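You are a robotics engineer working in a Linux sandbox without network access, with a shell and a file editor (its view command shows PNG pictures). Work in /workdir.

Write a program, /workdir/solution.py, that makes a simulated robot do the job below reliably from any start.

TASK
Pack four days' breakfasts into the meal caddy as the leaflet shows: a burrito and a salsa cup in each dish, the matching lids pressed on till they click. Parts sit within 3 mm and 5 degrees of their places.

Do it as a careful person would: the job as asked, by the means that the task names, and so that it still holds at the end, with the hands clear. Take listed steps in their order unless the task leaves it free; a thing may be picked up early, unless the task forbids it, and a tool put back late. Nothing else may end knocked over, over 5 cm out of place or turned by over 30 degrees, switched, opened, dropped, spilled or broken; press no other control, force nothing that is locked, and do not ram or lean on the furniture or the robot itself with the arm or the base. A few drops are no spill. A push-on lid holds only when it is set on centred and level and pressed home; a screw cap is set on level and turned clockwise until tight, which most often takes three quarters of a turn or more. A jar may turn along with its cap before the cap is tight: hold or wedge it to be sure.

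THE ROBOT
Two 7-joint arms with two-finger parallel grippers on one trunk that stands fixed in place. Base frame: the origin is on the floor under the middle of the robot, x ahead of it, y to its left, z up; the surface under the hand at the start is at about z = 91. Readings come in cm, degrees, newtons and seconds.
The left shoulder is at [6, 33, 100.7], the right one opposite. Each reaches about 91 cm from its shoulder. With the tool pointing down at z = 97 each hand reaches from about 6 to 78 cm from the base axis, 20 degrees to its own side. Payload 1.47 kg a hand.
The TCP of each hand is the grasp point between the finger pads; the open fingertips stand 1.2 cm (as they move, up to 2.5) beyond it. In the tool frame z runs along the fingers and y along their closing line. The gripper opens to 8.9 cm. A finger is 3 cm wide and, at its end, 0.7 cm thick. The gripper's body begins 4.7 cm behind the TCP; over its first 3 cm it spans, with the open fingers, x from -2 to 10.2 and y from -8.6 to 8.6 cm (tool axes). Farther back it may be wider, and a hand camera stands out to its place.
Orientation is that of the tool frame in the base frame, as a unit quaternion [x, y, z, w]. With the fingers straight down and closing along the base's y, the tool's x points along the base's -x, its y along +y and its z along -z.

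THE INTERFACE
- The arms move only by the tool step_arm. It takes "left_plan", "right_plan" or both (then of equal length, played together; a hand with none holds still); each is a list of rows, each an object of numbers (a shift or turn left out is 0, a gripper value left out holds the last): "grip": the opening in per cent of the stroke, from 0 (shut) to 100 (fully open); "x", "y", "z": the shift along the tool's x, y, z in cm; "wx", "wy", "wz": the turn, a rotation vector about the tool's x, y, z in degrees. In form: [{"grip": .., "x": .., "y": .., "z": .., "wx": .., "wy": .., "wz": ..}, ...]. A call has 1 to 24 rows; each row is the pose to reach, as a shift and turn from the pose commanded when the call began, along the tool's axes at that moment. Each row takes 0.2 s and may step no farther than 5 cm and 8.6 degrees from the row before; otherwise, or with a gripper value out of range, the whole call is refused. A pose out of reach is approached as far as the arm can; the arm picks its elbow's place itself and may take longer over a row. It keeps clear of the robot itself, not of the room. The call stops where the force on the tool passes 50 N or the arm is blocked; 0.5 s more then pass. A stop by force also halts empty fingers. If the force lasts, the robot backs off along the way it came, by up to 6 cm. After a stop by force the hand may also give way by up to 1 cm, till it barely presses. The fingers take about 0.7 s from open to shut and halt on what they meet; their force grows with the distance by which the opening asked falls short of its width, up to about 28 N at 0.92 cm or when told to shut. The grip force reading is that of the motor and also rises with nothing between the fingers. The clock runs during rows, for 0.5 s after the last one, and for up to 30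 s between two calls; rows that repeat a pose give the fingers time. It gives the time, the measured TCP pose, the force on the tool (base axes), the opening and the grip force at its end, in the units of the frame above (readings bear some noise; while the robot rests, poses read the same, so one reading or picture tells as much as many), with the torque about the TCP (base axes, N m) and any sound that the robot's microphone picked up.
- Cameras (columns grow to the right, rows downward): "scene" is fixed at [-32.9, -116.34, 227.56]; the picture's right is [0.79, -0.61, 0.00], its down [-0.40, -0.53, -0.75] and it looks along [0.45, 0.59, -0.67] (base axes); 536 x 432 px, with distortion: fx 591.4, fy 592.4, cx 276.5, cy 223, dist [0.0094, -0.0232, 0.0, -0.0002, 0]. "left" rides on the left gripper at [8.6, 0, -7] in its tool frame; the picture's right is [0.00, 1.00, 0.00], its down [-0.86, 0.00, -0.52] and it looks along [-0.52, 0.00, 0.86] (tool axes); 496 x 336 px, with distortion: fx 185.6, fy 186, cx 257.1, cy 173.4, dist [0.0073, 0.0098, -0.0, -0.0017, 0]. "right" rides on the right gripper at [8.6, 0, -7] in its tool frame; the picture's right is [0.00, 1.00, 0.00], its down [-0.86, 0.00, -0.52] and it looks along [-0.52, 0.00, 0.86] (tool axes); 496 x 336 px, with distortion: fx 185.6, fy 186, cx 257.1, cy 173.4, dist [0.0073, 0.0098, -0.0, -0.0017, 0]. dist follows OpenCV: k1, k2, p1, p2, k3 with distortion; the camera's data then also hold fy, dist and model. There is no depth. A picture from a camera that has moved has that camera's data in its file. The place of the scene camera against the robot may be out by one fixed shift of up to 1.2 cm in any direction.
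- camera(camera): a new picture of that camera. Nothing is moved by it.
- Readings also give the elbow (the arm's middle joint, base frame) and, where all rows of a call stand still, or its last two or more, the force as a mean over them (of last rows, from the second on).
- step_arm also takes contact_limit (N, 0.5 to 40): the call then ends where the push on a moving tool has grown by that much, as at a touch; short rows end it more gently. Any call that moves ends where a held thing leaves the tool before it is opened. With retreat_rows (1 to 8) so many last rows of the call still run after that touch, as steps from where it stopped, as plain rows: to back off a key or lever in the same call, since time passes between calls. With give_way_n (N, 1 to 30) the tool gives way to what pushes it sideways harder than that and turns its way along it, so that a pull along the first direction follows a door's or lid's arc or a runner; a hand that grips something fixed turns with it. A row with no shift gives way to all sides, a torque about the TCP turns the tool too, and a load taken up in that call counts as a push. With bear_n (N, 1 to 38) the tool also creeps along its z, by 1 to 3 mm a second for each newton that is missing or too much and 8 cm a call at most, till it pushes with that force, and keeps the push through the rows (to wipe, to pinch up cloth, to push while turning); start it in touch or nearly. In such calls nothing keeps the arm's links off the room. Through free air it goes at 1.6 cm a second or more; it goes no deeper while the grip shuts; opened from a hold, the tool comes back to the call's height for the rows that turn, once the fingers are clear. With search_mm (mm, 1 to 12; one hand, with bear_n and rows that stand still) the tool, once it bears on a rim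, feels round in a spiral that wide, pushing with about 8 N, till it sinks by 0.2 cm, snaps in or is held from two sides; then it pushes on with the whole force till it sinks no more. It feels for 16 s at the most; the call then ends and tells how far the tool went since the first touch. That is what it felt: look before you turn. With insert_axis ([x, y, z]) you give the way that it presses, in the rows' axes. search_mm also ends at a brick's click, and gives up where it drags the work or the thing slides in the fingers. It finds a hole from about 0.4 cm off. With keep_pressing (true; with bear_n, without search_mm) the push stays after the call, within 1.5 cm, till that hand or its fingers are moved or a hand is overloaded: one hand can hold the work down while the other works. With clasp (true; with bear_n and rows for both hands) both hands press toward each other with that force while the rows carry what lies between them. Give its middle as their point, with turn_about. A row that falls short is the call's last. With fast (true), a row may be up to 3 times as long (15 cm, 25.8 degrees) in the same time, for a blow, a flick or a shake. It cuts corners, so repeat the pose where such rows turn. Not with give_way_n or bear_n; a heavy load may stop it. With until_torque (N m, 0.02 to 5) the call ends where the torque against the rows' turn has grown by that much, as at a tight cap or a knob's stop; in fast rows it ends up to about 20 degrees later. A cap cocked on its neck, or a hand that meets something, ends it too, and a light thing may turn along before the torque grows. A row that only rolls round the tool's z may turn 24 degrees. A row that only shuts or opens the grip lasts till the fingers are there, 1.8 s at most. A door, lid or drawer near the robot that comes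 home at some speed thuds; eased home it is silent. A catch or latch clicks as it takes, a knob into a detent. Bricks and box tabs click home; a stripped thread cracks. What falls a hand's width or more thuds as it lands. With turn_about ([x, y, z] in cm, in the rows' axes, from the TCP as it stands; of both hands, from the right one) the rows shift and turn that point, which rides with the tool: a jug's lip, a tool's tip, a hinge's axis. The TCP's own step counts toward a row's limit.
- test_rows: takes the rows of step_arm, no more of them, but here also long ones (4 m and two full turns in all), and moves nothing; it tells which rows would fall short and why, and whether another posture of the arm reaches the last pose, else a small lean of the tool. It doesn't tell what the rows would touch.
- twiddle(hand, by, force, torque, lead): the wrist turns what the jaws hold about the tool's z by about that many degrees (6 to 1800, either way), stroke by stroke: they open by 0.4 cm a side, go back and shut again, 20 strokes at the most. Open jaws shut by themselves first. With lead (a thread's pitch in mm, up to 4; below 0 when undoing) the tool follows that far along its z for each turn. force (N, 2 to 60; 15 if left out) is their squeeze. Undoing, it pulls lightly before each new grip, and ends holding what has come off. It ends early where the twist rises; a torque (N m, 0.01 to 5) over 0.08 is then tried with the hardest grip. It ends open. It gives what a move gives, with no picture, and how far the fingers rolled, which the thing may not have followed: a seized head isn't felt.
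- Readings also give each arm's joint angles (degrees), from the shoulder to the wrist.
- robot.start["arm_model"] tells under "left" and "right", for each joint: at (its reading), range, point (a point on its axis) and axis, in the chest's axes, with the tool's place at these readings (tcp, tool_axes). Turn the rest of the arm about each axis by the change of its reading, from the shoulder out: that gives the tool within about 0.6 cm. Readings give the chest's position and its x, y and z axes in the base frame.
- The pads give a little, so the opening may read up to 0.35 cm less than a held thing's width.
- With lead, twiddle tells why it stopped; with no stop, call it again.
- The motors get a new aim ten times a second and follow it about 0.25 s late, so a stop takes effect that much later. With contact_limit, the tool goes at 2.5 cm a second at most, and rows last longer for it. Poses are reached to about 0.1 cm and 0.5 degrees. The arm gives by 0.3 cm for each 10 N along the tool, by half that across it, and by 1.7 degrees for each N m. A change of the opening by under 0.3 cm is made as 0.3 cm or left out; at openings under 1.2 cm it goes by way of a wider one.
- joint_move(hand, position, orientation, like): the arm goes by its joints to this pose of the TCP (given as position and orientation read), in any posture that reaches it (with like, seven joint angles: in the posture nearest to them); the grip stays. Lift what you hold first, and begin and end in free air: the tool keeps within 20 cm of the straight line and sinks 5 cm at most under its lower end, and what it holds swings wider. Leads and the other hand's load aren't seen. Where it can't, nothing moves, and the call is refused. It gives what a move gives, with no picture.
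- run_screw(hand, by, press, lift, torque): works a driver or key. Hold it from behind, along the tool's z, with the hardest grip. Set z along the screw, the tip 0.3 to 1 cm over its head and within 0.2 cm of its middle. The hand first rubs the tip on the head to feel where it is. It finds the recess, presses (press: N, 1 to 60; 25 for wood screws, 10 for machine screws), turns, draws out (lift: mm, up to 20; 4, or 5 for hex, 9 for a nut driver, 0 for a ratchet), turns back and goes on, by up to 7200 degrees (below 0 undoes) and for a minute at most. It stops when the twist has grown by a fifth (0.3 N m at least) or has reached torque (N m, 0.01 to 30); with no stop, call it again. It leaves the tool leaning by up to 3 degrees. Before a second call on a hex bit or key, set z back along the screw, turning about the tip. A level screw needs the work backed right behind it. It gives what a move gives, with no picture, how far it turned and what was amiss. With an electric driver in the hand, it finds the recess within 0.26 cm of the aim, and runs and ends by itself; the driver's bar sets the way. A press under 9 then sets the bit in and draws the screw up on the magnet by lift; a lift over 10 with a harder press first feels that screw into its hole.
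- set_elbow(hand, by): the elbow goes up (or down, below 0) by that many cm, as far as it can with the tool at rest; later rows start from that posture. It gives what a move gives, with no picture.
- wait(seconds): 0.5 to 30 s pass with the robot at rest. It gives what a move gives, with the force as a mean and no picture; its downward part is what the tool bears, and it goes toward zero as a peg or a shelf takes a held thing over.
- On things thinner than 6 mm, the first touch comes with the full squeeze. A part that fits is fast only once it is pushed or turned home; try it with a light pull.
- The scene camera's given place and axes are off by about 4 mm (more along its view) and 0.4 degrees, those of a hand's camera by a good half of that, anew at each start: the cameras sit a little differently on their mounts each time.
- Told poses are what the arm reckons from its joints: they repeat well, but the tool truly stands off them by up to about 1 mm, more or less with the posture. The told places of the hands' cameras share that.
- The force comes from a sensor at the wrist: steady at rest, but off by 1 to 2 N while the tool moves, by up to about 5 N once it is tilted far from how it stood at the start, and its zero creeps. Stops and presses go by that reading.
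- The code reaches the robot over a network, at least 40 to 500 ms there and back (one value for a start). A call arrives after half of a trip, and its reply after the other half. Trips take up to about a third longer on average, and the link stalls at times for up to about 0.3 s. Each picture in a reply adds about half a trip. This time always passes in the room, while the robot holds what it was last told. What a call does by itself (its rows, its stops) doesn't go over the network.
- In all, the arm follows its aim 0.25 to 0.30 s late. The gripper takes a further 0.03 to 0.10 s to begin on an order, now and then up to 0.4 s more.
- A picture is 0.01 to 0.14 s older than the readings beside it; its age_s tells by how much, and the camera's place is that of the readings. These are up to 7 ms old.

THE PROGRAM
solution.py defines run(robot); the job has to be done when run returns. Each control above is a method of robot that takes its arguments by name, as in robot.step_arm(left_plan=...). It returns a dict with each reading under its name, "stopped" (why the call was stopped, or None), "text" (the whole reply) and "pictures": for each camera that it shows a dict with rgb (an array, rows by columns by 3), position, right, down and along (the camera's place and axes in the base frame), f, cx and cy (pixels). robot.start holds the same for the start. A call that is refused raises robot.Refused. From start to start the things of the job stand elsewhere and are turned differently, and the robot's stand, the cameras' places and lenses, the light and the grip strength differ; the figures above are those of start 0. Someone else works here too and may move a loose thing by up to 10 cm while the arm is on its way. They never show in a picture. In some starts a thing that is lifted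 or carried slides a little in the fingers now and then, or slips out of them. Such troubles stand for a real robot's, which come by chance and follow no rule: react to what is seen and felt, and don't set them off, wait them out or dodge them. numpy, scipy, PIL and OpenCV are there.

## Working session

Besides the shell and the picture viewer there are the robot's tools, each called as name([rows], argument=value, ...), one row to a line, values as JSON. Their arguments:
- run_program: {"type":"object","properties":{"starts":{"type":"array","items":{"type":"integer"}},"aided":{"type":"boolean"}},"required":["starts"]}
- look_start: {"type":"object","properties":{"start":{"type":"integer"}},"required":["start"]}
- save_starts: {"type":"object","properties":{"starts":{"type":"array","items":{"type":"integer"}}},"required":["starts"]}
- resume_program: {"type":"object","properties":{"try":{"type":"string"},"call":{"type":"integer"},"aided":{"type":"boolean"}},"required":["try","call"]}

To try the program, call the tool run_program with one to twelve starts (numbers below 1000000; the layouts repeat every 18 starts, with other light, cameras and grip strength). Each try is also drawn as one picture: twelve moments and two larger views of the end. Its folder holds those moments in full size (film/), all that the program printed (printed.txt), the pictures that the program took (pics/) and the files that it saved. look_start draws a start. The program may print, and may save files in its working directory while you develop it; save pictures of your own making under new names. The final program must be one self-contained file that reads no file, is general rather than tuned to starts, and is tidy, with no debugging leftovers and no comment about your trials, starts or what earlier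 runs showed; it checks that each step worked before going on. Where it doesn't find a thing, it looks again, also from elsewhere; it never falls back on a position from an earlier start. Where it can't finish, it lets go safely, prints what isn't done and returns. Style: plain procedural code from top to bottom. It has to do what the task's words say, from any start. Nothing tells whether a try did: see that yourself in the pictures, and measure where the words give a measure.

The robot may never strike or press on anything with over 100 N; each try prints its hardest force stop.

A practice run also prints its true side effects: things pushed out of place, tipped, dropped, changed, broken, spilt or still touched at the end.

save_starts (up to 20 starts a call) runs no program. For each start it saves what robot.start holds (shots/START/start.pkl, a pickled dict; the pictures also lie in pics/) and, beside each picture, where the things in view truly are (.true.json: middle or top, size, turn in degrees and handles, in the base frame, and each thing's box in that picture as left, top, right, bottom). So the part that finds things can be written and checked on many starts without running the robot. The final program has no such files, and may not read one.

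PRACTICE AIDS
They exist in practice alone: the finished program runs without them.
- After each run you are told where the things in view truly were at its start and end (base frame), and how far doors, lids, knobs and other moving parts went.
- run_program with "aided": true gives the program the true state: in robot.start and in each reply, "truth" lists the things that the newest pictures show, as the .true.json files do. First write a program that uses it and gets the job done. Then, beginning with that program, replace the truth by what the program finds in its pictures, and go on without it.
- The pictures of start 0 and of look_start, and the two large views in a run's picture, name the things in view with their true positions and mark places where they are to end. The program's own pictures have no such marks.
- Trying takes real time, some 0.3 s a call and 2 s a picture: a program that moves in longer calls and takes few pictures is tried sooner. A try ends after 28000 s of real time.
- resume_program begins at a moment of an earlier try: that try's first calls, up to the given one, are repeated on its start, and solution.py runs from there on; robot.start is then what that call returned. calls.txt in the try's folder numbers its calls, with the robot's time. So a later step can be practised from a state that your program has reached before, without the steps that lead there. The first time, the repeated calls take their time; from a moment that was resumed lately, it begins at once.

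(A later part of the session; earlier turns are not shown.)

```bash
cd /workdir && sed -n 1,290p src/b_vision.py
```

```text
# ---------------------------------------------------------------- pictures

def camera_pose(picture):
    axes = np.c_[picture["right"], picture["down"], picture["along"]]
    return frame(picture["position"], Rotation.from_matrix(axes).as_rotvec(degrees=True))


def tool_read(hand):
    turn = Rotation.from_quat(world["reading"][hand + "_orientation"]).as_rotvec(degrees=True)
    return frame(world["reading"][hand + "_position"], turn)


def locate(view):
    """Gives a view the pose of the tool that took it, and keeps how far off that the tool was read."""
    view["tool"] = camera_pose(view) @ inv(world["told mount"][view["hand"]])
    error = offset(view["tool"], view["read"]).reshape(2, 3) @ view["tool"][:3, :3].T
    world["offsets"][view["hand"]].append(error.ravel())
    return view


def make_view(hand, picture):
    """A picture freed of its colour cast, with the pose of the tool that took it."""
    rgb = picture["rgb"].astype(np.float32)
    top, low = rgb.max(2), rgb.min(2)
    grey = rgb[(top - low < 0.25 * top) & (low > 70) & (top < 250)]
    cast = np.median(grey / grey.mean(1, keepdims=True), 0) if len(grey) else np.float32(1)
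    return locate({**picture, "hand": hand, "image": np.minimum(rgb * cast.max() / cast, 255),
                   "gap": world["reading"][hand + "_finger_gap"], "read": tool_read(hand)})


def eye_of(view):
    return view["tool"] @ world["mount"][view["hand"]]


def pixels(view, points):
    """Where points in the camera's frame show; far outside for those that can't."""
    depth = np.maximum(points[:, 2], 1e-3)
    x, y = np.clip(points[:, 0] / depth, -3, 3), np.clip(points[:, 1] / depth, -3, 3)
    k1, k2, p1, p2, k3 = view["dist"]
    r2 = x * x + y * y
    gain = np.maximum(1 + r2 * (k1 + r2 * (k2 + r2 * k3)), 0.7)
    return np.c_[view["f"] * (x * gain + 2 * p1 * x * y + p2 * (r2 + 2 * x * x)) + view["cx"],
                 view["fy"] * (y * gain + p1 * (r2 + 2 * y * y) + 2 * p2 * x * y) + view["cy"]]


def in_frame(view, spots, border=3):
    return ((spots > border) & (spots < np.array(view["rgb"].shape[1::-1]) - 1 - border)).all(-1)


def sample(image, spots):
    return cv2.remap(image, spots.astype(np.float32), None, cv2.INTER_LINEAR, borderMode=cv2.BORDER_REPLICATE)


def hidden(eye, points, screens):
    """Which points lie behind any of the screens (pairs of a pose and its boxes)."""
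    result = np.zeros(len(points), bool)
    for pose, rows in screens:
        back = inv(pose)
        start = carried(back, eye[None, :3, 3])
        rays = (carried(back, points) - start + 1e-9)[:, None]
        middle, half = (rows[:, :3] - start) / rays, rows[:, 3:] / np.abs(rays)
        enter, leave = (middle - half).max(2), (middle + half).min(2)
        result |= ((enter < leave) & (enter < 1) & (leave > 0)).any(1)
    return result


def screens_for(thing, view):
    result = [(t["pose"], boxes(t["kind"], True)) for t in others(thing)]
    return result + [(view["tool"], hand_boxes(view["gap"]))]


def flat_patch(view, pose, xs, ys, z, screens=None):
    """The picture redrawn on a grid in a pose's level z, and which cells of it are in sight."""
    points, eye = carried(pose, grid(xs, ys, [z])), eye_of(view)
    spots = pixels(view, carried(inv(eye), points))
    seen = in_frame(view, spots, 1)
    seen[seen] = ~hidden(eye, points[seen], screens or [(view["tool"], hand_boxes(view["gap"]))])
    return sample(view["image"], spots.reshape(len(xs), len(ys), 2)), seen.reshape(len(xs), len(ys))


def tint(rgb, colour):
    """How strongly pixels show a colour; a fall by 0.45 makes an edge."""
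    top = rgb.max(-1) + 12
    a = (rgb[..., 0] - (rgb[..., 1] + rgb[..., 2]) / 2) / top
    b = (rgb[..., 1] - rgb[..., 2]) * 0.866 / top
    hue, depth = np.degrees(np.arctan2(b, a)), np.hypot(a, b)
    if colour == "white":
        return 9 * np.log(rgb.min(-1) + 12)
    if colour == "black":
        return -1.3 * np.log(np.clip(top, 50, 150)) - 2 * ramp(depth, 0.2, 0.6)
    if colour == "cream":
        warm = ramp(np.abs(wrapped(hue - 45)), 45, 28) * ramp(0.34 * a + 0.94 * b, 0.015, 0.095)
        return 1.4 * np.minimum(warm + ramp(rgb[..., 0], 230, 250), 1) * ramp(depth, 0.45, 0.3)
    depth = np.maximum(depth * ramp(np.abs(wrapped(hue - HUES[colour.split()[-1]])), 36, 20) - 0.03, 0)
    return np.log1p(depth / 0.06) if colour in HUES else 8 * depth


# ---------------------------------------------------------------- fitting outlines

def outline_samples(view, to_camera, points):
    """Points every few pixels along a convex part's outline (camera frame), and their directions."""
    points = carried(to_camera, points)
    if points[:, 2].min() < 1:
        return np.zeros((0, 3)), np.zeros((0, 3))
    flat = points[:, :2] / points[:, 2:]
    first = cv2.convexHull(flat.astype(np.float32), returnPoints=False)[:, 0]
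    second = np.roll(first, -1)
    ends = np.r_[0, np.cumsum(norm(flat[second] - flat[first], axis=1) * view["f"])]
    way = np.arange(1, ends[-1], 3.0)
    side = np.searchsorted(ends, way, "right") - 1
    share = (way - ends[side]) / np.diff(ends)[side]
    a, b = points[first[side]], points[second[side]]
    share = share * a[:, 2] / (share * a[:, 2] + (1 - share) * b[:, 2])
    return a + share[:, None] * (b - a), b - a


def find_edges(view, spots, normals, colour, radius):
    """How many pixels outward of each spot the colour ends (nan: nowhere), and where it runs on."""
    steps = np.arange(-np.ceil(radius.max()) - 3, np.ceil(radius.max()) + 3.1, 0.5)
    lines = spots[:, None] + steps[:, None] * normals[:, None]
    along = (normals[:, ::-1] * (1, -1))[:, None]
    rgb = sum(sample(view["image"], lines + k * along) for k in (-1, 0, 1)) / 3
    level = uniform_filter1d(tint(rgb, colour), 3, axis=1)
    fall = np.maximum(level[:, 2:-10], level[:, 4:-8]) - np.minimum(level[:, 9:-3], level[:, 11:-1])
    away = np.abs(steps[6:-6]) / radius[:, None]
    best = np.argmax(np.sqrt(np.maximum(fall, 0)) * (1 - 0.3 * away ** 2) * (away <= 1), 1)
    rows = np.arange(len(spots))
    found = fall[rows, best] > 0.45
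    best = best + 6
    if colour not in ("black", "white"):
        rgb = rgb - rgb.mean(-1, keepdims=True)
    contrast = rgb[rows, best - 3] - rgb[rows, best + 4]
    slope = -gaussian_filter1d((rgb * contrast[:, None]).sum(-1), 1, axis=1, order=1)
    best = best + np.argmax(slope[rows[:, None], best[:, None] + np.arange(-4, 4)], 1) - 4
    before, peak, after = (slope[rows, best + k] for k in (-1, 0, 1))
    fine = np.clip((before - after) / np.minimum(2 * (before - 2 * peak + after), -1e-6), -1, 1)
    runs_on = (level[:, len(steps) // 2 - 2:len(steps) // 2 + 7].min(1) > 0.8) & (colour.split()[-1] in HUES)
    return np.where(found, steps[best] + fine / 2, np.nan), runs_on


def observe(parts, pose, view, screens, reach):
    """Compares outlines with a picture. Per visible sample: the miss in pixels, the pixels per cm,
    its say, whether the colour runs on, and how it moves with the thing and with the camera."""
    eye = eye_of(view)
    to_camera = inv(eye) @ pose
    samples = [outline_samples(view, to_camera, part[0]) for part in parts]
    part = np.repeat(np.arange(len(parts)), [len(s[0]) for s in samples])
    points, ways = (np.vstack([s[k] for s in samples]) for k in (0, 1))
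    seen = in_frame(view, pixels(view, points))
    seen[seen] = ~hidden(eye, carried(eye, points[seen]), screens)
    part, points, ways = part[seen], points[seen], ways[seen]
    spots = pixels(view, points)
    normals = (pixels(view, points + 1e-3 * ways) - spots)[:, ::-1] * (1, -1)
    normals /= norm(normals, axis=1, keepdims=True) + 1e-12
    push = np.c_[normals, -(normals * points[:, :2]).sum(1) / points[:, 2]] * view["f"] / points[:, 2:]
    scale = norm(push, axis=1)
    miss, runs_on = np.zeros(len(part)), np.zeros(len(part), bool)
    colours = np.array([p[1] for p in parts])[part]
    for colour in set(colours):
        rows = colours == colour
        length = {"white": min(reach, 0.3), "cream": max(reach, 0.3)}.get(colour, reach)
        radius = np.clip(scale[rows] * length, 2, 25)
        miss[rows], runs_on[rows] = find_edges(view, spots[rows], normals[rows], colour, radius)
    local = push @ to_camera[:3, :3]
    return {"miss": miss, "scale": scale, "say": np.array([p[2] for p in parts])[part], "runs on": runs_on,
            "rough": scale * np.where(colours == "cream", 0.2, 0.25 if view["hand"] in world["dazzled"] else 0.05),
            "weight": np.where(colours == "white", 0.2 if reach < 0.45 else 0.0, 1.0),
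            "by thing": np.c_[local, np.radians(np.cross(carried(inv(to_camera), points), local))],
            "by camera": -np.c_[push, np.radians(np.cross(points, push))]}


def observe_thing(thing, pose, views, reach):
    seen = []
    for view in views:
        screens = [s for s in screens_for(thing, view)[:-1] if apart(s[0], pose) < 30]
        screens.append((view["tool"], hand_boxes(view["gap"])))
        if thing["kind"] == "caddy":
            screens.append((pose, boxes("caddy", True)))
        if thing["kind"] == "cup":
            screens.append((pose, np.array([(0, 0, 3.15, 2.15, 2.15, 0.25)])))
        if thing["kind"] == "lid":
            screens.append((pose, np.array([(0, 0, 2.2, 2.62, 9.1, 1.05)])))
        parts = thing["faces"]
        if thing["kind"] == "cup" and pose[2, 2] < 0.7:
            from_behind = offset(pose, eye_of(view))[2] < 5
            parts = [(points, colour, 1) for points, colour, _ in parts[int(from_behind):]]
        seen.append(observe(parts, pose, view, screens, reach))
    return {key: np.concatenate([s[key] for s in seen]) for key in seen[0]}


def robust_step(slopes, seen, reach, drift, slack):
    """The change that best removes the misses, outliers aside, held back by the slack allowed."""
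    found = np.isfinite(seen["miss"])
    slopes, miss = slopes[found], seen["miss"][found]
    spread = np.maximum(np.maximum(reach * seen["scale"] / 2, seen["rough"]), 0.6)[found]
    stiff = 1 / np.square(slack)
    step = np.zeros(len(stiff))
    for _ in range(4):
        weights = 0.5 * seen["weight"][found] / (1 + ((miss - slopes @ step) / spread) ** 2)
        step = np.linalg.solve(slopes.T * weights @ slopes + np.diag(stiff),
                               slopes.T * weights @ miss - stiff * drift)
    return step


def share_of(seen, marked, counted=True):
    """The share of an outline's counted samples that are marked: least and most over all directions."""
    ways = seen["by thing"][:, :2]
    ways = ways / (norm(ways, axis=1, keepdims=True) + 1e-9) * np.sqrt(seen["say"] * counted)[:, None]
    return eigh(ways[marked].T @ ways[marked], ways.T @ ways + 2 * np.eye(2))[0]


def doubt(thing, view):
    """How much of a thing's outline is plainly missing from a picture, in the worst direction."""
    seen = observe_thing(thing, thing["pose"], [view], 0.45)
    return share_of(seen, np.isnan(seen["miss"]) & ~seen["runs on"], seen["weight"] > 0)[1]


def fit(thing, pose, views, slack, reach):
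    """Moves a pose till the thing's outlines lie on the pictures' edges; also gives the share that do."""
    prior = pose
    while True:
        seen = observe_thing(thing, pose, views, reach)
        step = robust_step(seen["by thing"], seen, reach, offset(prior, pose), slack)
        pose = pose @ frame(step[:3], step[3:])
        if reach < 0.2:
            miss = np.nan_to_num(seen["miss"] - seen["by thing"] @ step, nan=99)
            return pose, share_of(seen, np.abs(miss) < 0.9 + seen["rough"])[0]
        reach *= 0.6


def level_slack(shift, turn):
    return np.array([shift, shift, 1e-3, 1e-3, 1e-3, turn])


def free_slack(thing):
    return np.array([2, 2, 1, 10, 0.1 if thing["kind"] == "burrito" else 10, 10])


def match_readings(views):
    """Takes each told mount halfway between what is read before and after the hand has turned about."""
    for hand in SIDE:
        told = world["told mount"][hand]
        steps = [offset(told, inv(view["read"]) @ camera_pose(view)) for view in views if view["hand"] == hand]
        step = np.median(steps[1:], 0) / 2
        world["told mount"][hand] = world["mount"][hand] = told @ frame(step[:3], step[3:])
        world["offsets"][hand] = []
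    for view in views:
        locate(view)


def calibrate(views, reaches):
    """Finds how the cameras truly sit, from the fingers and from things seen in several pictures."""
    things = [t for t in others() if t["kind"] not in ("burrito", "tray")]
    slack = np.concatenate([[0.4] * 3 + [0.25] * 3] * 2 + [level_slack(1, 3)] * len(things))
    for reach in reaches:
        blocks, slopes = [], []
        for view in views:
            knuckles = np.array([(0, 0, fingertip(view["gap"]) - 4, 2, 9, 1.2)])
            seen = [observe(finger_faces(view["gap"]), view["tool"], view, [(view["tool"], knuckles)], reach)]
            seen += [observe_thing(t, t["pose"], [view], reach) for t in things]
            for index, block in enumerate(seen):
                slope = np.zeros((len(block["miss"]), len(things) + 2, 6))
                slope[:, list(SIDE).index(view["hand"])] = block["by camera"]
                if index:
                    slope[:, index + 1] = block["by thing"]
                slopes.append(slope.reshape(-1, len(slack)))
            blocks += seen
        drift = np.zeros(len(slack))
        drift[:12] = np.concatenate([offset(world["told mount"][h], world["mount"][h]) for h in SIDE])
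        seen = {key: np.concatenate([b[key] for b in blocks]) for key in blocks[0]}
        steps = robust_step(np.vstack(slopes), seen, reach, drift, slack).reshape(-1, 6)
        for hand, step in zip(SIDE, steps):
            world["mount"][hand] = world["mount"][hand] @ frame(step[:3], step[3:])
        for thing, step in zip(things, steps[2:]):
            thing["pose"] = thing["pose"] @ frame(step[:3], step[3:])


# ---------------------------------------------------------------- finding things

CELL = 0.35
MAP_X, MAP_Y = np.arange(15, 100, CELL), np.arange(-90, 90, CELL)


def colour_map(views, colour, z):
    """How much each spot at this height shows a colour, over all the views that see it."""
    total, count = 0.02, 0.1
    for view in views:
        kept = view.setdefault("maps", {})
        if z not in kept:
            rgb, seen = flat_patch(view, np.eye(4), MAP_X, MAP_Y, z)
```

```bash
cd /workdir && sed -n 291,562p src/b_vision.py
```

```text
            kept[z] = rgb[seen].astype(np.uint8), seen
        rgb, seen = kept[z]
        shown = np.zeros(seen.shape, np.float32)
        shown[seen] = ramp(tint(rgb.astype(np.float32), colour), 0.4, 1.3)
        total, count = total + shown, count + seen
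    return (total / count).astype(np.float32)


def proposals(thing, views, rise, number, edge_on=False):
    """Upright poses at which the colours in the views look most like the thing, or like its long edge."""
    groups = [(colour_map(views, colour, round(COUNTER + rise + z, 1)), points / CELL, weight)
              for colour, z, points, weight in probes(thing["kind"], thing["colour"], edge_on)]
    yaws = {"cup": [0], "caddy": range(0, 360, 3)}.get(thing["kind"], range(0, 180, 5))
    found = [np.zeros((0, 4))]
    for shown, points, weight in groups[:None if thing["kind"] == "caddy" else 1:2]:
        glare = (cv2.blur(shown, (25, 25)) > 0.7) & (thing["colour"] == "cream")
        seeds = np.argwhere((shown > 0.4) & ~glare)
        seeds = seeds[np.random.default_rng(0).permutation(len(seeds))[:2500]]
        for yaw in yaws if len(seeds) else ():
            turn = frame(turn=(0, 0, yaw))[:2, :2]
            middles = seeds - turn @ points[0]
            score = sum(w * sample(m, (middles[:, None] + p @ turn.T)[..., ::-1]).mean(1) for m, p, w in groups)
            found.append(np.c_[score, middles * CELL + (MAP_X[0], MAP_Y[0]), np.full(len(score), yaw)])
    found = np.vstack(found)
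    for other in others(thing):
        if other["colour"] == thing["colour"]:
            local = (found[:, 1:3] - other["pose"][:2, 3]) @ other["pose"][:2, :2]
            found[(np.abs(local) < SIZES[other["kind"]][:2]).all(1), 0] -= 0.5 + (other["kind"] == thing["kind"])
    poses, found = [], found[found[:, 0] > 0.15]
    while len(found) and len(poses) < number:
        _, x, y, yaw = found[np.argmax(found[:, 0])]
        poses.append(frame((x, y, COUNTER + rise), (0, 0, yaw)))
        found = found[norm(found[:, 1:3] - (x, y), axis=1) > 2.5]
    return poses


def divider_sense(dish, view):
    """Above 0 where the picture shows the dish's divider at the end that its pose says."""
    ys = np.arange(3, 4.61, 0.1)
    marks = []
    for end in (1, -1):
        rgb, seen = flat_patch(view, dish["pose"], np.linspace(-1.6, 1.6, 9), end * ys, 2.15,
                               screens_for(dish, view))
        if seen.all(1).sum() < 4:
            return 0.0
        profile = np.median(np.log(rgb[seen.all(1)].sum(-1) + 30), 0)
        marks.append(np.std(profile - np.polyval(np.polyfit(ys, profile, 1), ys)))
    return marks[0] - marks[1]


def print_sense(lid, view):
    """Above 0 where the day on a lid reads the way that its pose says."""
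    rgb, seen = flat_patch(view, lid["pose"], np.linspace(-1.95, 1.95, 78), np.linspace(1.1, -1.1, 44), 3.41)
    if not seen.all() or lid["pose"][2, 2] < 0.7:
        return 0.0
    ink = np.ascontiguousarray(rgb.mean(-1).T) * (-1 if lid["colour"] == "yellow" else 1)
    word = cv2.putText(np.zeros((120, 300), np.uint8), DAYS[lid["day"]], (20, 95), cv2.FONT_HERSHEY_SIMPLEX, 3, 255, 11)
    x, y, w, h = cv2.boundingRect(word)
    likeness = np.zeros(2)
    for width, height in grid(range(58, 75, 4), (18, 21, 24)).astype(int):
        sized = np.pad(cv2.resize(word[y:y + h, x:x + w], (width, height), interpolation=cv2.INTER_AREA), 2)
        sized = cv2.GaussianBlur(sized.astype(np.float32), (0, 0), 1.5)
        both = [cv2.matchTemplate(ink, s.copy(), cv2.TM_CCOEFF_NORMED).max() for s in (sized, sized[::-1, ::-1])]
        likeness = np.maximum(likeness, both)
    return likeness[0] - likeness[1]


def skin(burrito, view):
    """A map of the brown spots round and along a burrito, weighted by how well they show, and the weights."""
    angle, y = grid(np.radians(np.arange(0, 360, 4)), np.linspace(-4, 4, 57)).T
    outward, eye = np.c_[np.sin(angle), 0 * y, np.cos(angle)], eye_of(view)
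    points = carried(burrito["pose"], outward * (2.05, 0, 1.85) + np.outer(y, (0, 1, 0)) + (0, 0, 1.8))
    rays, spots = (eye[:3, 3] - points) @ burrito["pose"][:3, :3], pixels(view, carried(inv(eye), points))
    weights = ramp((outward * rays).sum(1) / norm(rays, axis=1), 0.3, 0.6) * (15 / norm(rays, axis=1)) ** 2
    weights *= in_frame(view, spots) & ~hidden(eye, points, screens_for(burrito, view))
    brown = np.log(sample(view["image"], spots.reshape(90, 57, 2)) + 5) @ (0.5, 0, -1)
    brown = np.clip(brown - median_filter(brown, (1, 13)), -0.01, 0.05)
    return np.array([brown - brown.mean(1, keepdims=True), np.ones((90, 57))]) * weights.reshape(90, 57)


def find_roll(burrito, views):
    """Rolls a burrito's pose till its spots fall on those seen before; if none do, it lies on its back."""
    burrito["pose"] = burrito["pose"] @ about_middle("burrito", (0, -roll_of("burrito", burrito["pose"]), 0))
    total, weights = sum(skin(burrito, view) for view in views)
    shown, weights = total / (weights + 1e-6), weights / (weights.sum() + 1e-6)
    known = np.array([world["skin"][0] / (world["skin"][1] + 0.05), np.minimum(world["skin"][1], 1)])
    best = (0.42, 180, 1)
    for way, roll, slip in grid((1, -1), range(-120, 121, 4), range(-3, 4)).astype(int):
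        marks, sure = np.roll(known[:, ::way, ::way], (roll // 4, slip), (1, 2))
        both = sure * weights
        powers = (both * marks ** 2).sum() * (both * shown ** 2).sum() + 1e-18
        best = max(best, ((both * marks * shown).sum() * np.sqrt(both.sum() / powers) + abs(roll) / 600, roll, way))
    roll = about_middle("burrito", (0, 30 * round(best[1] / 32), 0))
    burrito["pose"] = burrito["pose"] @ roll @ frame(turn=(0, 0, 90 - 90 * best[2]))


def orient(thing, views):
    """Turns the pose of a loose part end for end, or rolls that of a burrito, as the pictures have it."""
    if thing["kind"] == "burrito" and thing["dropped"]:
        find_roll(thing, views)
    elif thing["kind"] == "burrito":
        world["skin"] += sum(skin(thing, view) for view in views)
    sense = {"dish": divider_sense, "lid": print_sense}.get(thing["kind"])
    if sense and not thing["packed"]:
        thing["sense"] += sum(sense(thing, view) for view in views)
        if thing["sense"] < 0:
            thing["pose"], thing["sense"] = thing["pose"] @ frame(turn=(0, 0, 180)), -thing["sense"]


def nearest_views(views, pose, number=3):
    return sorted(views, key=lambda view: apart(view["tool"], pose))[:number]


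def is_taken(thing, pose):
    """Whether a part in this pose would be where another one that looks like it already is."""
    solid, middle = ("burrito", "cup"), carried(pose, grid([0], [0], (0.8, 1.8, 2.8)))
    rivals = [t for t in others(thing) if t["kind"] in solid and thing["kind"] in solid
              or t["kind"] == "lid" and t["colour"] == thing["colour"] and not (t["handled"] or thing["handled"])]
    return any(distance_to(rival, middle).min() < (1.3 if is_level(pose) else 0.5) for rival in rivals)


def find(thing, views, least_share=0.55):
    """Looks for a thing that stands upright, at its last place or anywhere else in the views."""
    best, best_share = None, least_share
    last = [] if thing["pose"] is None else [thing["pose"]]
    for guess in last + proposals(thing, views, 0.4 * (thing["kind"] == "burrito"), 5):
        for view in nearest_views(views, guess):
            if best_share < 0.75:
                pose, share = fit(thing, levelled(thing, guess), [view], level_slack(2, 10), 1.1)
                if share > best_share and not is_taken(thing, pose):
                    best, best_share = pose, share
    return settle(thing, best, views)


def fallen_guesses(thing, views):
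    """Poses to try for a fallen part: upright on whatever it may lie, then on its side and on its back."""
    kind, (w, _, h) = thing["kind"], SIZES[thing["kind"]]
    guesses = [] if thing["pose"] is None else [shifted(levelled(thing, thing["pose"]), z=0.7), thing["pose"]]
    guesses += [pose for rise in (0.4, 2.1, 3.5) for pose in proposals(thing, views, rise, 2)]
    if kind == "cup":
        turns = [(78, yaw) for yaw in range(0, 360, 60)] + [(135, yaw) for yaw in range(0, 360, 90)] + [(180, 0)]
        guesses += [pose @ frame((0, 0, 1.4), (0, 0, yaw)) @ about_middle(kind, (tilt, 0, 0))
                    for rise in (-1.4, 0.4, 2.1) for pose in proposals(thing, views, rise, 1) for tilt, yaw in turns]
    elif kind != "burrito":
        guesses += [pose @ frame((0, 0, h), (0, side * roll, 0)) @ frame((side * w, 0, -0.4 if kind == "lid" else -1.1))
                    for rise in (0.4, 2.1, 5) for pose in proposals(thing, views, rise, 2, True)
                    for side, roll in grid((1, -1), (45, 90, 135, 175))]
    return guesses


def likelihood(thing, pose, views):
    """What speaks for a pose beside its outlines: that it is upright, or that a lid's label shows there."""
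    if thing["kind"] != "lid":
        return 0.05 * pose[2, 2]
    patches = [flat_patch(view, pose, (-1.2, 0, 1.2), (-1.1, 1.1), 3.38) for view in views]
    return 0.3 * np.mean([ramp(tint(rgb, thing["colour"]), 0.1, 0.7) * seen for rgb, seen in patches]) - 0.15


def find_fallen(thing, views):
    """Looks for a part that may lie any way round, or aslant on others."""
    best, best_score = None, 0.65
    for guess in fallen_guesses(thing, views):
        pose, share = fit(thing, guess, views, free_slack(thing), 1.3)
        if share > 0.12:
            pose, share = fit(thing, pose, views, free_slack(thing), 1.3)
        lowest = carried(pose, np.vstack([face[0] for face in thing["faces"]]))[:, 2].min() - COUNTER
        score = share + likelihood(thing, pose, views)
        if score > best_score and -0.5 < lowest < 7 and not is_taken(thing, pose):
            best, best_score = pose, score
    if best is not None and best[2, 2] > 0.97:
        pose, share = fit(thing, levelled(thing, best), views, level_slack(1, 5), 0.6)
        if share + likelihood(thing, pose, views) > best_score - 0.07:
            best = pose
    return settle(thing, best, views)


def settle(thing, pose, views):
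    """Notes where a thing was found, if anywhere; what is packed goes along with the caddy."""
    if pose is None or thing["packed"] and apart(pose, thing["pose"]) < 1:
        return False
    if thing["kind"] == "caddy":
        for part in (t for t in world["things"] if t["packed"]):
            part["pose"] = pose @ inv(thing["pose"]) @ part["pose"]
    ahead = (1, 0, 0) if thing["pose"] is None else thing["pose"][:3, 1]
    if thing["kind"] == "burrito" and pose[:3, 1] @ ahead < 0:
        pose = pose @ frame(turn=(0, 0, 180))
    if thing["pose"] is None or norm(offset(thing["pose"], pose)[[0, 1, 5]] * (1, 1, 0.1)) > 1:
        thing["sense"] = 0.0
    thing.update(pose=pose, lost=False, packed=False)
    orient(thing, nearest_views(views, pose))
    return True


def follow(thing, view):
    """Brings a thing's pose up to date where a picture shows it well; False if it doesn't."""
    slack = level_slack(0.2, 1.5) if is_level(thing["pose"]) else free_slack(thing) / 10
    pose, share = fit(thing, thing["pose"], [view], slack, 0.4)
    close = apart(pose, view["tool"]) < SIZES[thing["kind"]][0] + 8
    if share > 0.5 and (close or apart(pose, thing["pose"]) > 0.3):
        thing["pose"] = pose
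    return share > 0.5


def take_in(view, *leave_out):
    """Updates the things near the hand from a new picture, and finds those that were moved."""
    if view["hand"] in world["dazzled"]:
        return
    caddy = the("caddy")
    near = [t for t in others(*leave_out) if apart(t["pose"], view["tool"]) < max(SIZES[t["kind"]]) + 14]
    shown = [follow(t, view) for t in near]
    missed = [t for t, shows in zip(near, shown) if not shows and doubt(t, view) > 0.7]
    steady = any(shows for t, shows in zip(near, shown) if t["packed"] or t is caddy)
    if not steady and any(t["packed"] or t is caddy for t in missed):
        caddy["lost"] = not find(caddy, [view])
    for thing in missed:
        if thing is not caddy and (steady or not thing["packed"]):
            thing["lost"] = not thing["packed"]
            find(thing, [view])


def fit_in_fingers(thing, view):
    """The pose in which a held thing shows, if it can only have slid and tipped between the pads.

    A lid may or may not give in the grip; of the poses that fit, the least moved one is taken."""
    start = view["tool"] @ world["in hand"] @ inv(world["bias"])
    top = frame((0, 0, SIZES[thing["kind"]][2]))
    loose = np.array([0.05, 1, 1, 10 if thing["kind"] == "dish" else 4, 0.1, 0.5])
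    guesses = [(0.19, 0, 0, 0), (0.7, 0, 0, 0)] + list(grid([0.9], (0, -1.2, 1.2), (0, -0.8), (0, -9, 9, -20, 20)))
    unsqueezed, best, best_score = thing["faces"], None, 0.35
    for count, (reach, along, up, pitch) in enumerate(guesses):
        for squeeze in (0.97, 1) if thing["kind"] == "lid" else (1,):
            thing["faces"] = [(points * (squeeze, 1, 1), colour, say) for points, colour, say in unsqueezed]
            pose, share = fit(thing, start @ frame((0, along, up), (pitch, 0, 0)), [view], loose, reach)
            moved = np.abs(offset(start @ top, pose @ top)[1:4]) @ (0.5, 0.1, 0.01)
            score = share - min(moved, 0.2) - 0.1 * (count > 1)
            if score > best_score and norm(offset(start, pose)[:3]) < 2.5:
                best, best_score = pose, score
        if count and best_score > 0.5:
            break
    thing["faces"] = unsqueezed
    return best


def follow_held(thing, view):
    """Takes into account how a thing has slid in the fingers since they shut on it."""
    pose = fit_in_fingers(thing, view)
    if pose is not None:
        middle = frame((0, 0, 1.8 if thing["kind"] == "burrito" else SIZES[thing["kind"]][2]))
        _, along, up, pitch, _, _ = offset(view["tool"] @ world["in hand"] @ middle, pose @ world["bias"] @ middle)
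        pitch *= abs(pitch) > {"dish": 0.9, "lid": 2.6}.get(thing["kind"], 6)
        if pitch or np.hypot(along, up) > 0.2:
            world["in hand"] = world["in hand"] @ middle @ frame((0, along, up), (pitch, 0, 0)) @ inv(middle)
            thing["pose"] = view["tool"] @ world["in hand"]


def find_leaflet(views):
    """The foot of the leaning leaflet: the plane on which the print in two views falls together."""
    ys, best = np.arange(-50, 50, 0.4), (0.0, None)
    for x in np.arange(58, 92, 0.5):
        prints = []
        for view in views:
            rgb, seen = flat_patch(view, frame((x, 0, COUNTER), (0, -60, 0)), np.arange(1, 12, 0.4), ys, 0)
            grey = np.log(rgb.mean(-1) + 20)
            prints.append((cv2.GaussianBlur(grey, (0, 0), 1) - cv2.GaussianBlur(grey, (0, 0), 3)) * seen)
        shared, power = (cv2.blur(p, (9, 9)) for p in (prints[0] * prints[1], prints[0] ** 2 + prints[1] ** 2))
        agree = np.clip(2 * shared / (power + 0.002), 0, 1) ** 2
        along = np.convolve(np.sqrt(agree[5:].mean(0)), np.ones(100), "same")
        if along.max() > best[0]:
            best = (along.max(), (x, ys[along > 0.98 * along.max()].mean()))
    return best[1]
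```

```bash
cd /workdir && cat src/c_motion.py
```

```text
# ---------------------------------------------------------------- moving

def tool_at(place, heading, tilt):
    """The tool pointing down with its camera toward the heading, leant so that the camera rises."""
    return frame(place, (0, 0, heading)) @ frame(turn=(0, -tilt, 0)) @ frame(turn=(180, 0, 0))


def tool_now(hand):
    """The tool's pose as last read, less the steady offset between the readings and the pictures."""
    pose, error = tool_read(hand), np.median(world["offsets"][hand][-12:], 0)
    return frame(pose[:3, 3] - error[:3], -error[3:]) @ shifted(pose, *-pose[:3, 3])


def shoulder(hand):
    return np.array([6, 33 * SIDE[hand], 100.7])


def bearing(hand, tools):
    way = tools[..., :3, 3] - shoulder(hand)
    return np.degrees(np.arctan2(way[..., 1], way[..., 0]))


def wrist_roll(hand, tools):
    """About what the last joint reads with the tool in these poses."""
    return SIDE[hand] * wrapped(yaw_of(tools) + 180 - bearing(hand, tools))


def spare_reach(hand, tools):
    """How much farther the arm could stretch."""
    axis = tools[..., :3, 2]
    way = shoulder(hand) - tools[..., :3, 3] + 24.68 * axis
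    along = (way * axis).sum(-1)
    return 64.88 - np.hypot(along, norm(way - along[..., None] * axis, axis=-1) - 7.6)


def within_reach(hand, pose, spare):
    """That pose, drawn toward the shoulder till the arm has this much reach to spare."""
    while spare_reach(hand, pose) < spare:
        pose = shifted(pose, *0.01 * (shoulder(hand) - pose[:3, 3])[:2])
    return pose


def path_through(hand, stops, step, turn=7.5):
    """Poses from the first stop through the others, with the wrist turning the way it can."""
    poses = []
    for a, b, length in zip(stops, stops[1:], np.broadcast_to(step, len(stops) - 1)):
        swing = bearing(hand, b) - bearing(hand, a) + SIDE[hand] * (wrist_roll(hand, b) - wrist_roll(hand, a))
        lean = offset(frame(turn=(0, 0, swing)) @ a, b)[3:]
        way = b[:3, 3] - a[:3, 3]
        count = int(max(norm(way) / length, np.hypot(swing, norm(lean)) / turn)) + 1
        for share in np.arange(1, count + 1) / count:
            poses.append(frame(turn=(0, 0, swing * share)) @ a @ frame(turn=lean * share))
            poses[-1][:3, 3] = a[:3, 3] + way * share
    return poses


def rows_for(hand, poses, gap=None):
    grip = {} if gap is None else {"grip": float(min(100, 100 * gap / STROKE))}
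    steps = [offset(tool_now(hand), pose).tolist() for pose in poses]
    return {hand + "_plan": [dict(zip(("x", "y", "z", "wx", "wy", "wz"), step), **grip) for step in steps]}


def attempt(label, action, *arguments):
    """Runs an action; prints what went wrong and gives False if it fails."""
    try:
        action(*arguments)
        return True
    except (RuntimeError, world["robot"].Refused) as trouble:
        print(label + ":", trouble)
        return False


def note(hand, reply):
    """Keeps the readings of a reply; raises RuntimeError if the move went wrong."""
    world["reading"], held, stop = reply, world["held"], reply["stopped"] or ""
    world["clicked"] |= "snap" in str(reply.get("heard"))
    world["popped"] |= "pop" in str(reply.get("heard"))
    if held:
        held["pose"] = tool_now(world["hand"]) @ world["in hand"]
    if "left the tool" in stop and held:
        held["lost"], held["dropped"], world["held"] = True, True, None
        raise RuntimeError("it slipped out of the fingers")
    if any("out of reach" in key for key in reply):
        raise RuntimeError("the arm fell short")
    if stop and "as much as was asked" not in stop and "left the tool" not in stop:
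        raise RuntimeError(stop)


def move(hand, stops, gap=None, step=4.5, **options):
    """Takes the tool through the stops; False if it ends early at a touch."""
    poses = path_through(hand, [tool_now(hand)] + stops, step)
    for first in range(0, len(poses), 24):
        note(hand, world["robot"].step_arm(**rows_for(hand, poses[first:first + 24], gap), **options))
        if world["reading"]["stopped"]:
            return False
    return True


def draw_up(hand, height):
    """Lifts the empty hand; a first call may end as soon as the fingers come off what they touched."""
    goal = within_reach(hand, raised(tool_now(hand), height), 0.3)
    if not move(hand, [goal]):
        move(hand, [goal])


def set_gap(hand, *gaps):
    """Moves the fingers alone through these openings; gives the one that they reach and their force."""
    note(hand, world["robot"].step_arm(**{hand + "_plan": [{"grip": float(100 * gap / STROKE)} for gap in gaps]}))
    return world["reading"][hand + "_finger_gap"], world["reading"][hand + "_grip_force"]


def in_reach(hand, stops):
    poses = path_through(hand, [tool_now(hand)] + stops, 200, 75)
    return "every row is in reach" in world["robot"].test_rows(**rows_for(hand, poses[:24]))["text"]


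def distance_to(thing, points):
    """How far points are from a thing: below 0 inside it, and infinite if they are well away."""
    local = (points - thing["pose"][:3, 3]) @ thing["pose"][:3, :3]
    near = (np.abs(local) < np.add(SIZES[thing["kind"]], 3)).all(-1)
    rows, distance = boxes(thing["kind"]), np.full(near.shape, np.inf)
    beyond = np.abs(local[near][:, None] - rows[:, :3]) - rows[:, 3:]
    distance[near] = (norm(np.maximum(beyond, 0), axis=2) + np.minimum(beyond.max(2), 0)).min(1)
    return distance


def clearance(points, *leave_out):
    """How far each point is from the counter, the wall, the leaflet and the things."""
    x, y = world["leaflet"]
    up, back = points[..., 2] - COUNTER, points[..., 0] - x
    leaflet = np.maximum(0.5 * up - 0.866 * back - 1, np.abs(points[..., 1] - y) - 24)
    room = np.minimum(np.minimum(up, 18 - back), np.maximum(leaflet, up - 28))
    for thing in others(*leave_out):
        room = np.minimum(room, distance_to(thing, points))
    return room


def foot_points(kind):
    w, l, h = SIZES[kind]
    return grid(np.linspace(-w, w, 3), np.linspace(-l, l, 9), (0, h))


def route(hand, start, end, gap, load=None, in_hand=None):
    """Stops from start to end that keep the hand in reach, and it and its load clear of all else."""
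    points = hand_points(gap)
    if load:
        points = np.r_[points, carried(in_hand, foot_points(load["kind"]))]
    best, best_room = None, -np.inf
    detours = grid((0, 1, 2, 4, 7, 11, 16), (0, 3, 6, 10, 15, 20))
    for up, back in detours[np.argsort(detours @ (3, 1))]:
        stops = [start.copy(), end.copy()]
        for stop in stops:
            stop[0, 3] = min(stop[0, 3], max(start[0, 3], end[0, 3]) - back)
            stop[2, 3] = max(stop[2, 3], min(start[2, 3], end[2, 3]) + up)
        stops = [within_reach(hand, stop, 0.3) for stop in stops]
        poses = np.array(path_through(hand, [start] + stops + [end], 2))
        rooms = clearance(carried(poses, points), load).min(1)
        rooms = np.minimum(rooms, 1.2 + 4 * spare_reach(hand, poses))
        room = rooms.min() - np.maximum(1.2 - rooms, 0).sum() / 20
        if room > best_room + 0.05:
            best, best_room = stops, room
        if best_room > 1.15:
            break
    return [stop for stop, own in zip(best, (start, end)) if not np.allclose(stop, own)] + [end]


def travel(hand, end, gap=None):
    opening = world["reading"][hand + "_finger_gap"] if gap is None else gap
    move(hand, route(hand, tool_now(hand), end, opening, world["held"], world["in hand"]), gap)


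def straighten(hand, pose):
    """Goes to a pose in free air by the joints, into a posture with the elbow over the arm's line."""
    like = [float(-SIDE[hand] * bearing(hand, pose)), -15, 0, 110, 0, 60, float(wrist_roll(hand, pose))]
    try:
        note(hand, world["robot"].joint_move(hand=hand, position=pose[:3, 3].tolist(), like=like,
                                             orientation=Rotation.from_matrix(pose[:3, :3]).as_quat().tolist()))
    except world["robot"].Refused:
        move(hand, [pose])


def park(hand):
    rest = tool_at((44, 48 * SIDE[hand], COUNTER + 25), 0, 31)
    if norm(offset(tool_now(hand), rest)) > 2:
        if attempt(hand + " hand", travel, hand, rest) or tool_now(hand)[2, 3] > COUNTER + 15:
            straighten(hand, rest)
        else:
            raise RuntimeError("the " + hand + " hand can't make way")


def make_way_for(hand):
    park("left" if hand == "right" else "right")


def snapshot(hand):
    return make_view(hand, world["robot"].camera(camera=hand)["pictures"][hand])


def look_down_on(hand, x, y, height):
    """A picture from straight above that spot, or as near to it as the arm safely gets."""
    pose = tool_at((np.clip(x - 4, 32, world["leaflet"][0] - 2), y, COUNTER + height), 0, 31)
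    make_way_for(hand)
    travel(hand, within_reach(hand, pose, 4), None if world["held"] else STROKE)
    return snapshot(hand)


# ---------------------------------------------------------------- planning grips

# The width between the pads, how much less is asked for in turn till they hold, and for each way of
# gripping how high above the foot the fingers end and how far above that they bear.
GRIPS = {"dish": (5.4, [0.5], {0.6: 1.1}), "burrito": (4.24, [0.11, 0.18, 0.3, 0.42], {1.1: 0.7, 1.75: 0.3}),
         "cup": (4.38, [0.25, 0.4], {2.15: 1.1}), "lid": (5.4, [0.45], {1.25: 1.1})}
GRIPS_ON_EDGE = {"dish": (2.2, [0.3, 0.6], {1.4: 1.1}), "lid": (3.4, [0.3, 0.6], {2.3: 1.1}),
                 "burrito": (4.3, np.arange(0.05, 1, 0.12), {1.1: 0.7, 1.5: 0.5})}
GRIPS_ON_BACK = {"dish": (5.4, [0.2, 0.4], {0.4: 1.1}), "lid": (5.9, [0.2, 0.4, 0.7], {1.5: 1.4}),
                 "burrito": (4.3, np.arange(0.1, 0.7, 0.12), {0.7: 1.1}), "cup": (4.2, [0.1, 0.35, 0.6], {0.3: 0.4})}
TILTS = (-20, -10, 0, 10, 18, 25, 32, 39, 46, 53)


def is_on_back(roll):
    return abs(roll) > 135


def hold_for(kind, roll):
    return (GRIPS_ON_BACK if is_on_back(roll) else GRIPS_ON_EDGE if roll else GRIPS)[kind]


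def grips_for(kind, roll):
    """Tool poses in the frame of a part that lies so, as an array by turn about the vertical and by style,
    and the styles: tilt along the part, shift along it, height of the fingers' ends, and lean across it.

    A part on its back is taken by one end, with the tool tilted outward to turn it end over end."""
    if (kind, roll) not in world["grips"]:
        width, _, depths = hold_for(kind, roll)
        shifts = {"cup": [0], "burrito": (0, -2.5, 2.5)}.get(kind, (0, -2.5, 2.5, -6, 6))
        styles, end = grid(TILTS, shifts, list(depths), [0]), 0
        if is_on_back(roll):
            styles, end = grid((32, 39, 46, 53, 60), [0], list(depths), [0]), min(3 - SIZES[kind][1], 0)
        elif kind != "cup":
            styles = np.r_[styles, grid((0, 18, 32), [0], [min(depths)], (-13, 13))]
        poses = []
        for tilt, shift, low, lean in styles:
            pose, slope = tool_at((0, 0, 0), 90, tilt), np.tan(np.radians(max(abs(tilt), 0.01)))
            side = 1 if tilt >= 0 else -1
            ahead = min(depths[low] / slope, 3 * np.hypot(1, slope) - depths[low] * slope)
            corner = (0, end + shift - side * (ahead - depths[low] * slope) / 2, low)
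            pose[:3, 3] = corner - pose[:3, :3] @ (-1.5 * side, 0, fingertip(width))
            pivot = frame((np.sign(lean) * (width / 2 - 0.8), 0, low))
            poses.append(pivot @ frame(turn=(0, lean, 0)) @ inv(pivot) @ pose)
        spins = np.array([frame(turn=(0, 0, a)) for a in range(0, 360, 15 if kind == "cup" else 180)])
        world["grips"][kind, roll] = about_middle(kind, (0, -roll, 0)) @ spins[:, None] @ np.array(poses), styles
    return world["grips"][kind, roll]


def opening_for(thing, tool, width):
    """The widest useful opening at which the fingers fit in beside the thing."""
    for margin in (1.6, 1.2, 0.9):
        if clearance(carried(tool, hand_points(width + margin)), thing).min() > 0.25 * margin:
            return width + margin
    return width + 0.6


def grip_costs(thing, roll, pose, in_caddy=False, with_room=True):
    """How awkward each grip for that roll is with the thing in this pose, by hand, turn and style."""
    kind = thing["kind"]
    grips, styles = grips_for(kind, roll)
    tilt, shift, low, lean = styles.T
    tools = pose @ grips
    if in_caddy and kind == "burrito":
        tools[..., 2, 3] += 2.2 - low
    slant = np.degrees(np.arccos(np.clip(-tools[..., 2, 2], -1, 1)))
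    makeshift = (lean != 0) | (shift != 0) & (kind == "burrito")
    cost = (slant / 22) ** 2 + np.where(slant > 80, np.inf, 0) + (tilt < 0) + np.abs(shift) + 12 * (low - low.min())
    cost = cost + 10 * np.abs(tools[..., 2, 1]) + np.where(makeshift, np.inf if in_caddy else 9, 0)
    if with_room:
        room = clearance(carried(tools, hand_points(hold_for(kind, roll)[0] + 0.6)), thing).min(-1)
        cost = cost + 12 * ramp(room, 0.35, -0.15) + 300 * ramp(room, -0.15, -2)
    costs = []
    for hand, side in SIDE.items():
        spare, wrist = spare_reach(hand, raised(tools, HOVER + 1)), np.abs(wrist_roll(hand, tools))
        strain = 4 * ramp(spare, 3.5, 0.7) + 4 * ramp(spare, 40, 48) + wrist / 150 + (wrist / 112) ** 4
        strain += 10 * ramp(side * tools[..., 1, 3], -22, -40)
        costs.append(cost + np.where((spare < 0.7) | (spare > 48) | (wrist > 168), np.inf, strain))
    return np.array(costs)


def plans_to(thing, start, goal, in_caddy, with_room=True):
    """Ways of taking a thing from start to goal in one go, the easiest first; varied after mishaps."""
    kind, roll = thing["kind"], roll_of(thing["kind"], start)
    grips = grips_for(kind, roll)[0]
    taking = grip_costs(thing, roll, start, False, with_room)
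    taking += 6 * max(thing["mishaps"] - 1, 0) * np.random.default_rng(thing["mishaps"]).random(taking.shape)
    cost = taking[:, :, None] + grip_costs(thing, roll, goal, in_caddy, with_room)[:, None]
    if kind != "cup":
        cost[:, (0, 1), (1, 0)] += 9 if kind == "burrito" and not roll else np.inf
    plans = []
    for hand, take, put, style in zip(*np.unravel_index(np.argsort(cost, None)[:10 if with_room else 1], cost.shape)):
        grip = grips[0 if kind == "cup" else take, style]
        plans.append({"cost": cost[hand, take, put, style], "hand": list(SIDE)[hand], "grip": grip, "roll": roll,
                      "start": start @ grips[take, style] @ inv(grip), "spin": grips[put, style] @ inv(grip),
                      "spot": None if in_caddy else goal, "width": hold_for(kind, roll)[0]})
    return plans


def on_counter(feet, inset=-2):
    low, high = world["counter"]
    return ((feet[..., :2] > low + inset) & (feet[..., :2] < high - inset)).all((-2, -1))


def free_spots(thing, roll=0):
    """Poses on the bare counter with room round them, more for a rolled part; the nearest to it first."""
    yaws = [0] if thing["kind"] == "cup" and not roll else range(0, 360, 30)
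    low, high = world["counter"]
    cells = grid(np.arange(low[0] + 3, high[0], 3), np.arange(low[1] + 3, high[1], 3))
    spots = np.array([frame((x, y, COUNTER), (0, 0, yaw)) for x, y in cells for yaw in yaws])
    feet = carried(spots, foot_points(thing["kind"])[::2] * (1.5, 1.05, 0) + (0, 0, 2))
    room = np.minimum(clearance(feet, thing) - (roll != 0), clearance(feet - (0, 0, 1), thing))
    spots = spots[on_counter(feet, 5 if roll else -2) & (room.min(-1) > 0.9)]
    return sorted(spots, key=lambda spot: apart(spot, thing["pose"]))


def leanings(kind, roll):
    """Poses on a spot in which a rolled part can be set down so that it tips toward upright."""
    _, l, h = SIZES[kind]
    if not roll:
        return [np.eye(4)]
    if not is_on_back(roll):
        poses = [about_middle(kind, (0, roll - np.clip(roll, -55, 55), 0))]
    elif kind == "cup":
        poses = [about_middle(kind, (90, 0, 0))]
    else:
        poses = [frame((0, end * (h / 2 - l), 0), (75 * end, 0, 0)) @ frame((0, end * (l - h / 2), -h / 2))
                 for end in (1, -1)]
    return [shifted(pose, z=0.5 - carried(pose, foot_points(kind))[:, 2].min()) for pose in poses]


def plans_by_way_of_counter(thing):
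    """Plans for setting a thing down where a second grip can take it to its place."""
    def legs(spot, leaning, with_room):
        first = plans_to(thing, thing["pose"], spot @ leaning, False, with_room)[0]
        second = plans_to(thing, spot @ leaning if kind == "cup" else spot, place_of(thing), True, with_room)[0]
        detour = apart(spot, thing["pose"]) + apart(spot, place_of(thing))
        return {**first, "cost": first["cost"] + min(second["cost"], 25 if roll else np.inf) + detour / 30 + 12}

    kind, roll = thing["kind"], roll_of(thing["kind"], thing["pose"])
    spots = [spot for spot in free_spots(thing, roll) if norm(offset(thing["pose"], spot) / (6, 6, 6, 40, 40, 40)) > 1]
    ways = sorted(product(spots, leanings(kind, roll)), key=lambda way: legs(*way, False)["cost"])
    return [legs(*way, True) for way in ways[:400 if thing["dropped"] else 25]]


def goal_of(thing, plan):
    return (place_of(thing) if plan["spot"] is None else plan["spot"]) @ plan["spin"]


def choose_plan(thing):
    """The easiest plan that the arm says it can follow.

    A rolled part goes by way of the counter, and so does a lid that hides what it lies on."""
    plans = plans_to(thing, thing["pose"], place_of(thing), True)
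    if plans[0]["roll"] or thing["kind"] == "lid" and lies_on_top(thing):
        plans = []
    for second_round in (False, True):
        if second_round or not plans or plans[0]["cost"] > 14:
            plans = sorted(plans[:10] + plans_by_way_of_counter(thing), key=lambda plan: plan["cost"])
        for plan in (p for p in plans[:14] + plans[20::12] if p["cost"] < 130):
            hand, gap = plan["hand"], plan["width"]
            take, put = plan["start"] @ plan["grip"], goal_of(thing, plan) @ plan["grip"]
            above = raised(take, HOVER)
            make_way_for(hand)
            if in_reach(hand, route(hand, tool_now(hand), above, gap) + [take]
                        + route(hand, above, raised(put, HOVER), gap, thing, inv(plan["grip"])) + [put]):
                return plan
            park(hand)
    raise RuntimeError("no grip can reach it")


def fingertips_on(thing, height, gap, headings):
    """The hand and tool pose that best set the fingertips on a thing's middle, at that height."""
    choices, half = [], SIZES[thing["kind"]][2] / 2
    for heading, tilt in grid(headings, (0, 15, 25, 35, 45, 52)):
        tool = tool_at(thing["pose"][:3] @ (0, 0, half, 1) + (0, 0, height - half), heading, tilt)
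        tool = tool @ frame((1.5 * (tilt > 0), 0, -fingertip(gap)))
        room = clearance(carried(tool, hand_points(gap)), thing).min()
        for hand in SIDE:
            cost = (tilt / 22) ** 2 + norm(offset(tool_now(hand), tool)) / 20
            cost += 50 * (room < -0.2 or abs(wrist_roll(hand, tool)) > 155)
            choices.append((cost + 3 * max(3.5 - spare_reach(hand, raised(tool, 3)), 0), hand, tool))
    return min(choices, key=lambda choice: choice[0])[1:]


def way_out(thing):
    """The level shift that best frees a part with no room for the fingers or for lifting, if any.

    A lid that lies aslant is drawn toward its raised side."""
    start, height = thing["pose"], SIZES[thing["kind"]][2]
    girth = foot_points(thing["kind"])[::2] * (0.75 if thing["kind"] == "cup" else 1) + (0, 0, height / 2)

    def awkwardness(pose):
        at_handle = distance_to(the("caddy"), carried(shifted(pose, z=4.2 - height / 2), girth)).min() < 0.1
        return grip_costs(thing, roll_of(thing["kind"], pose), pose).min() + 30 * at_handle

    best, best_cost = np.zeros(3), awkwardness(start) - 6
    if best_cost < (24 if thing["kind"] == "lid" and lies_on_top(thing) else 10):
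        return best
    if thing["kind"] == "lid" and 0.67 < start[2, 2] < 0.94:
        return -2.5 * start[:3, 2] * (1, 1, 0) / norm(start[:2, 2])
    may_roll_off = thing["kind"] == "burrito" and lies_on_top(thing)
    for length, angle in grid((2.5, 5, 8), range(0, 360, 180 if may_roll_off else 45)):
        way = frame(turn=(0, 0, yaw_of(start) + angle))[:3, 1] * length
        swept = carried(start, girth) + np.linspace(0, 1, 7)[:, None, None] * way
        rooms = clearance(swept, thing).min(1)
        if on_counter(swept[-1]) and rooms.min() > min(rooms[0], 0.3) - 0.15:
            cost = awkwardness(shifted(start, *way)) + length - min(rooms[-1], 1)
            if cost < best_cost:
                best, best_cost = way, cost
    return best
```

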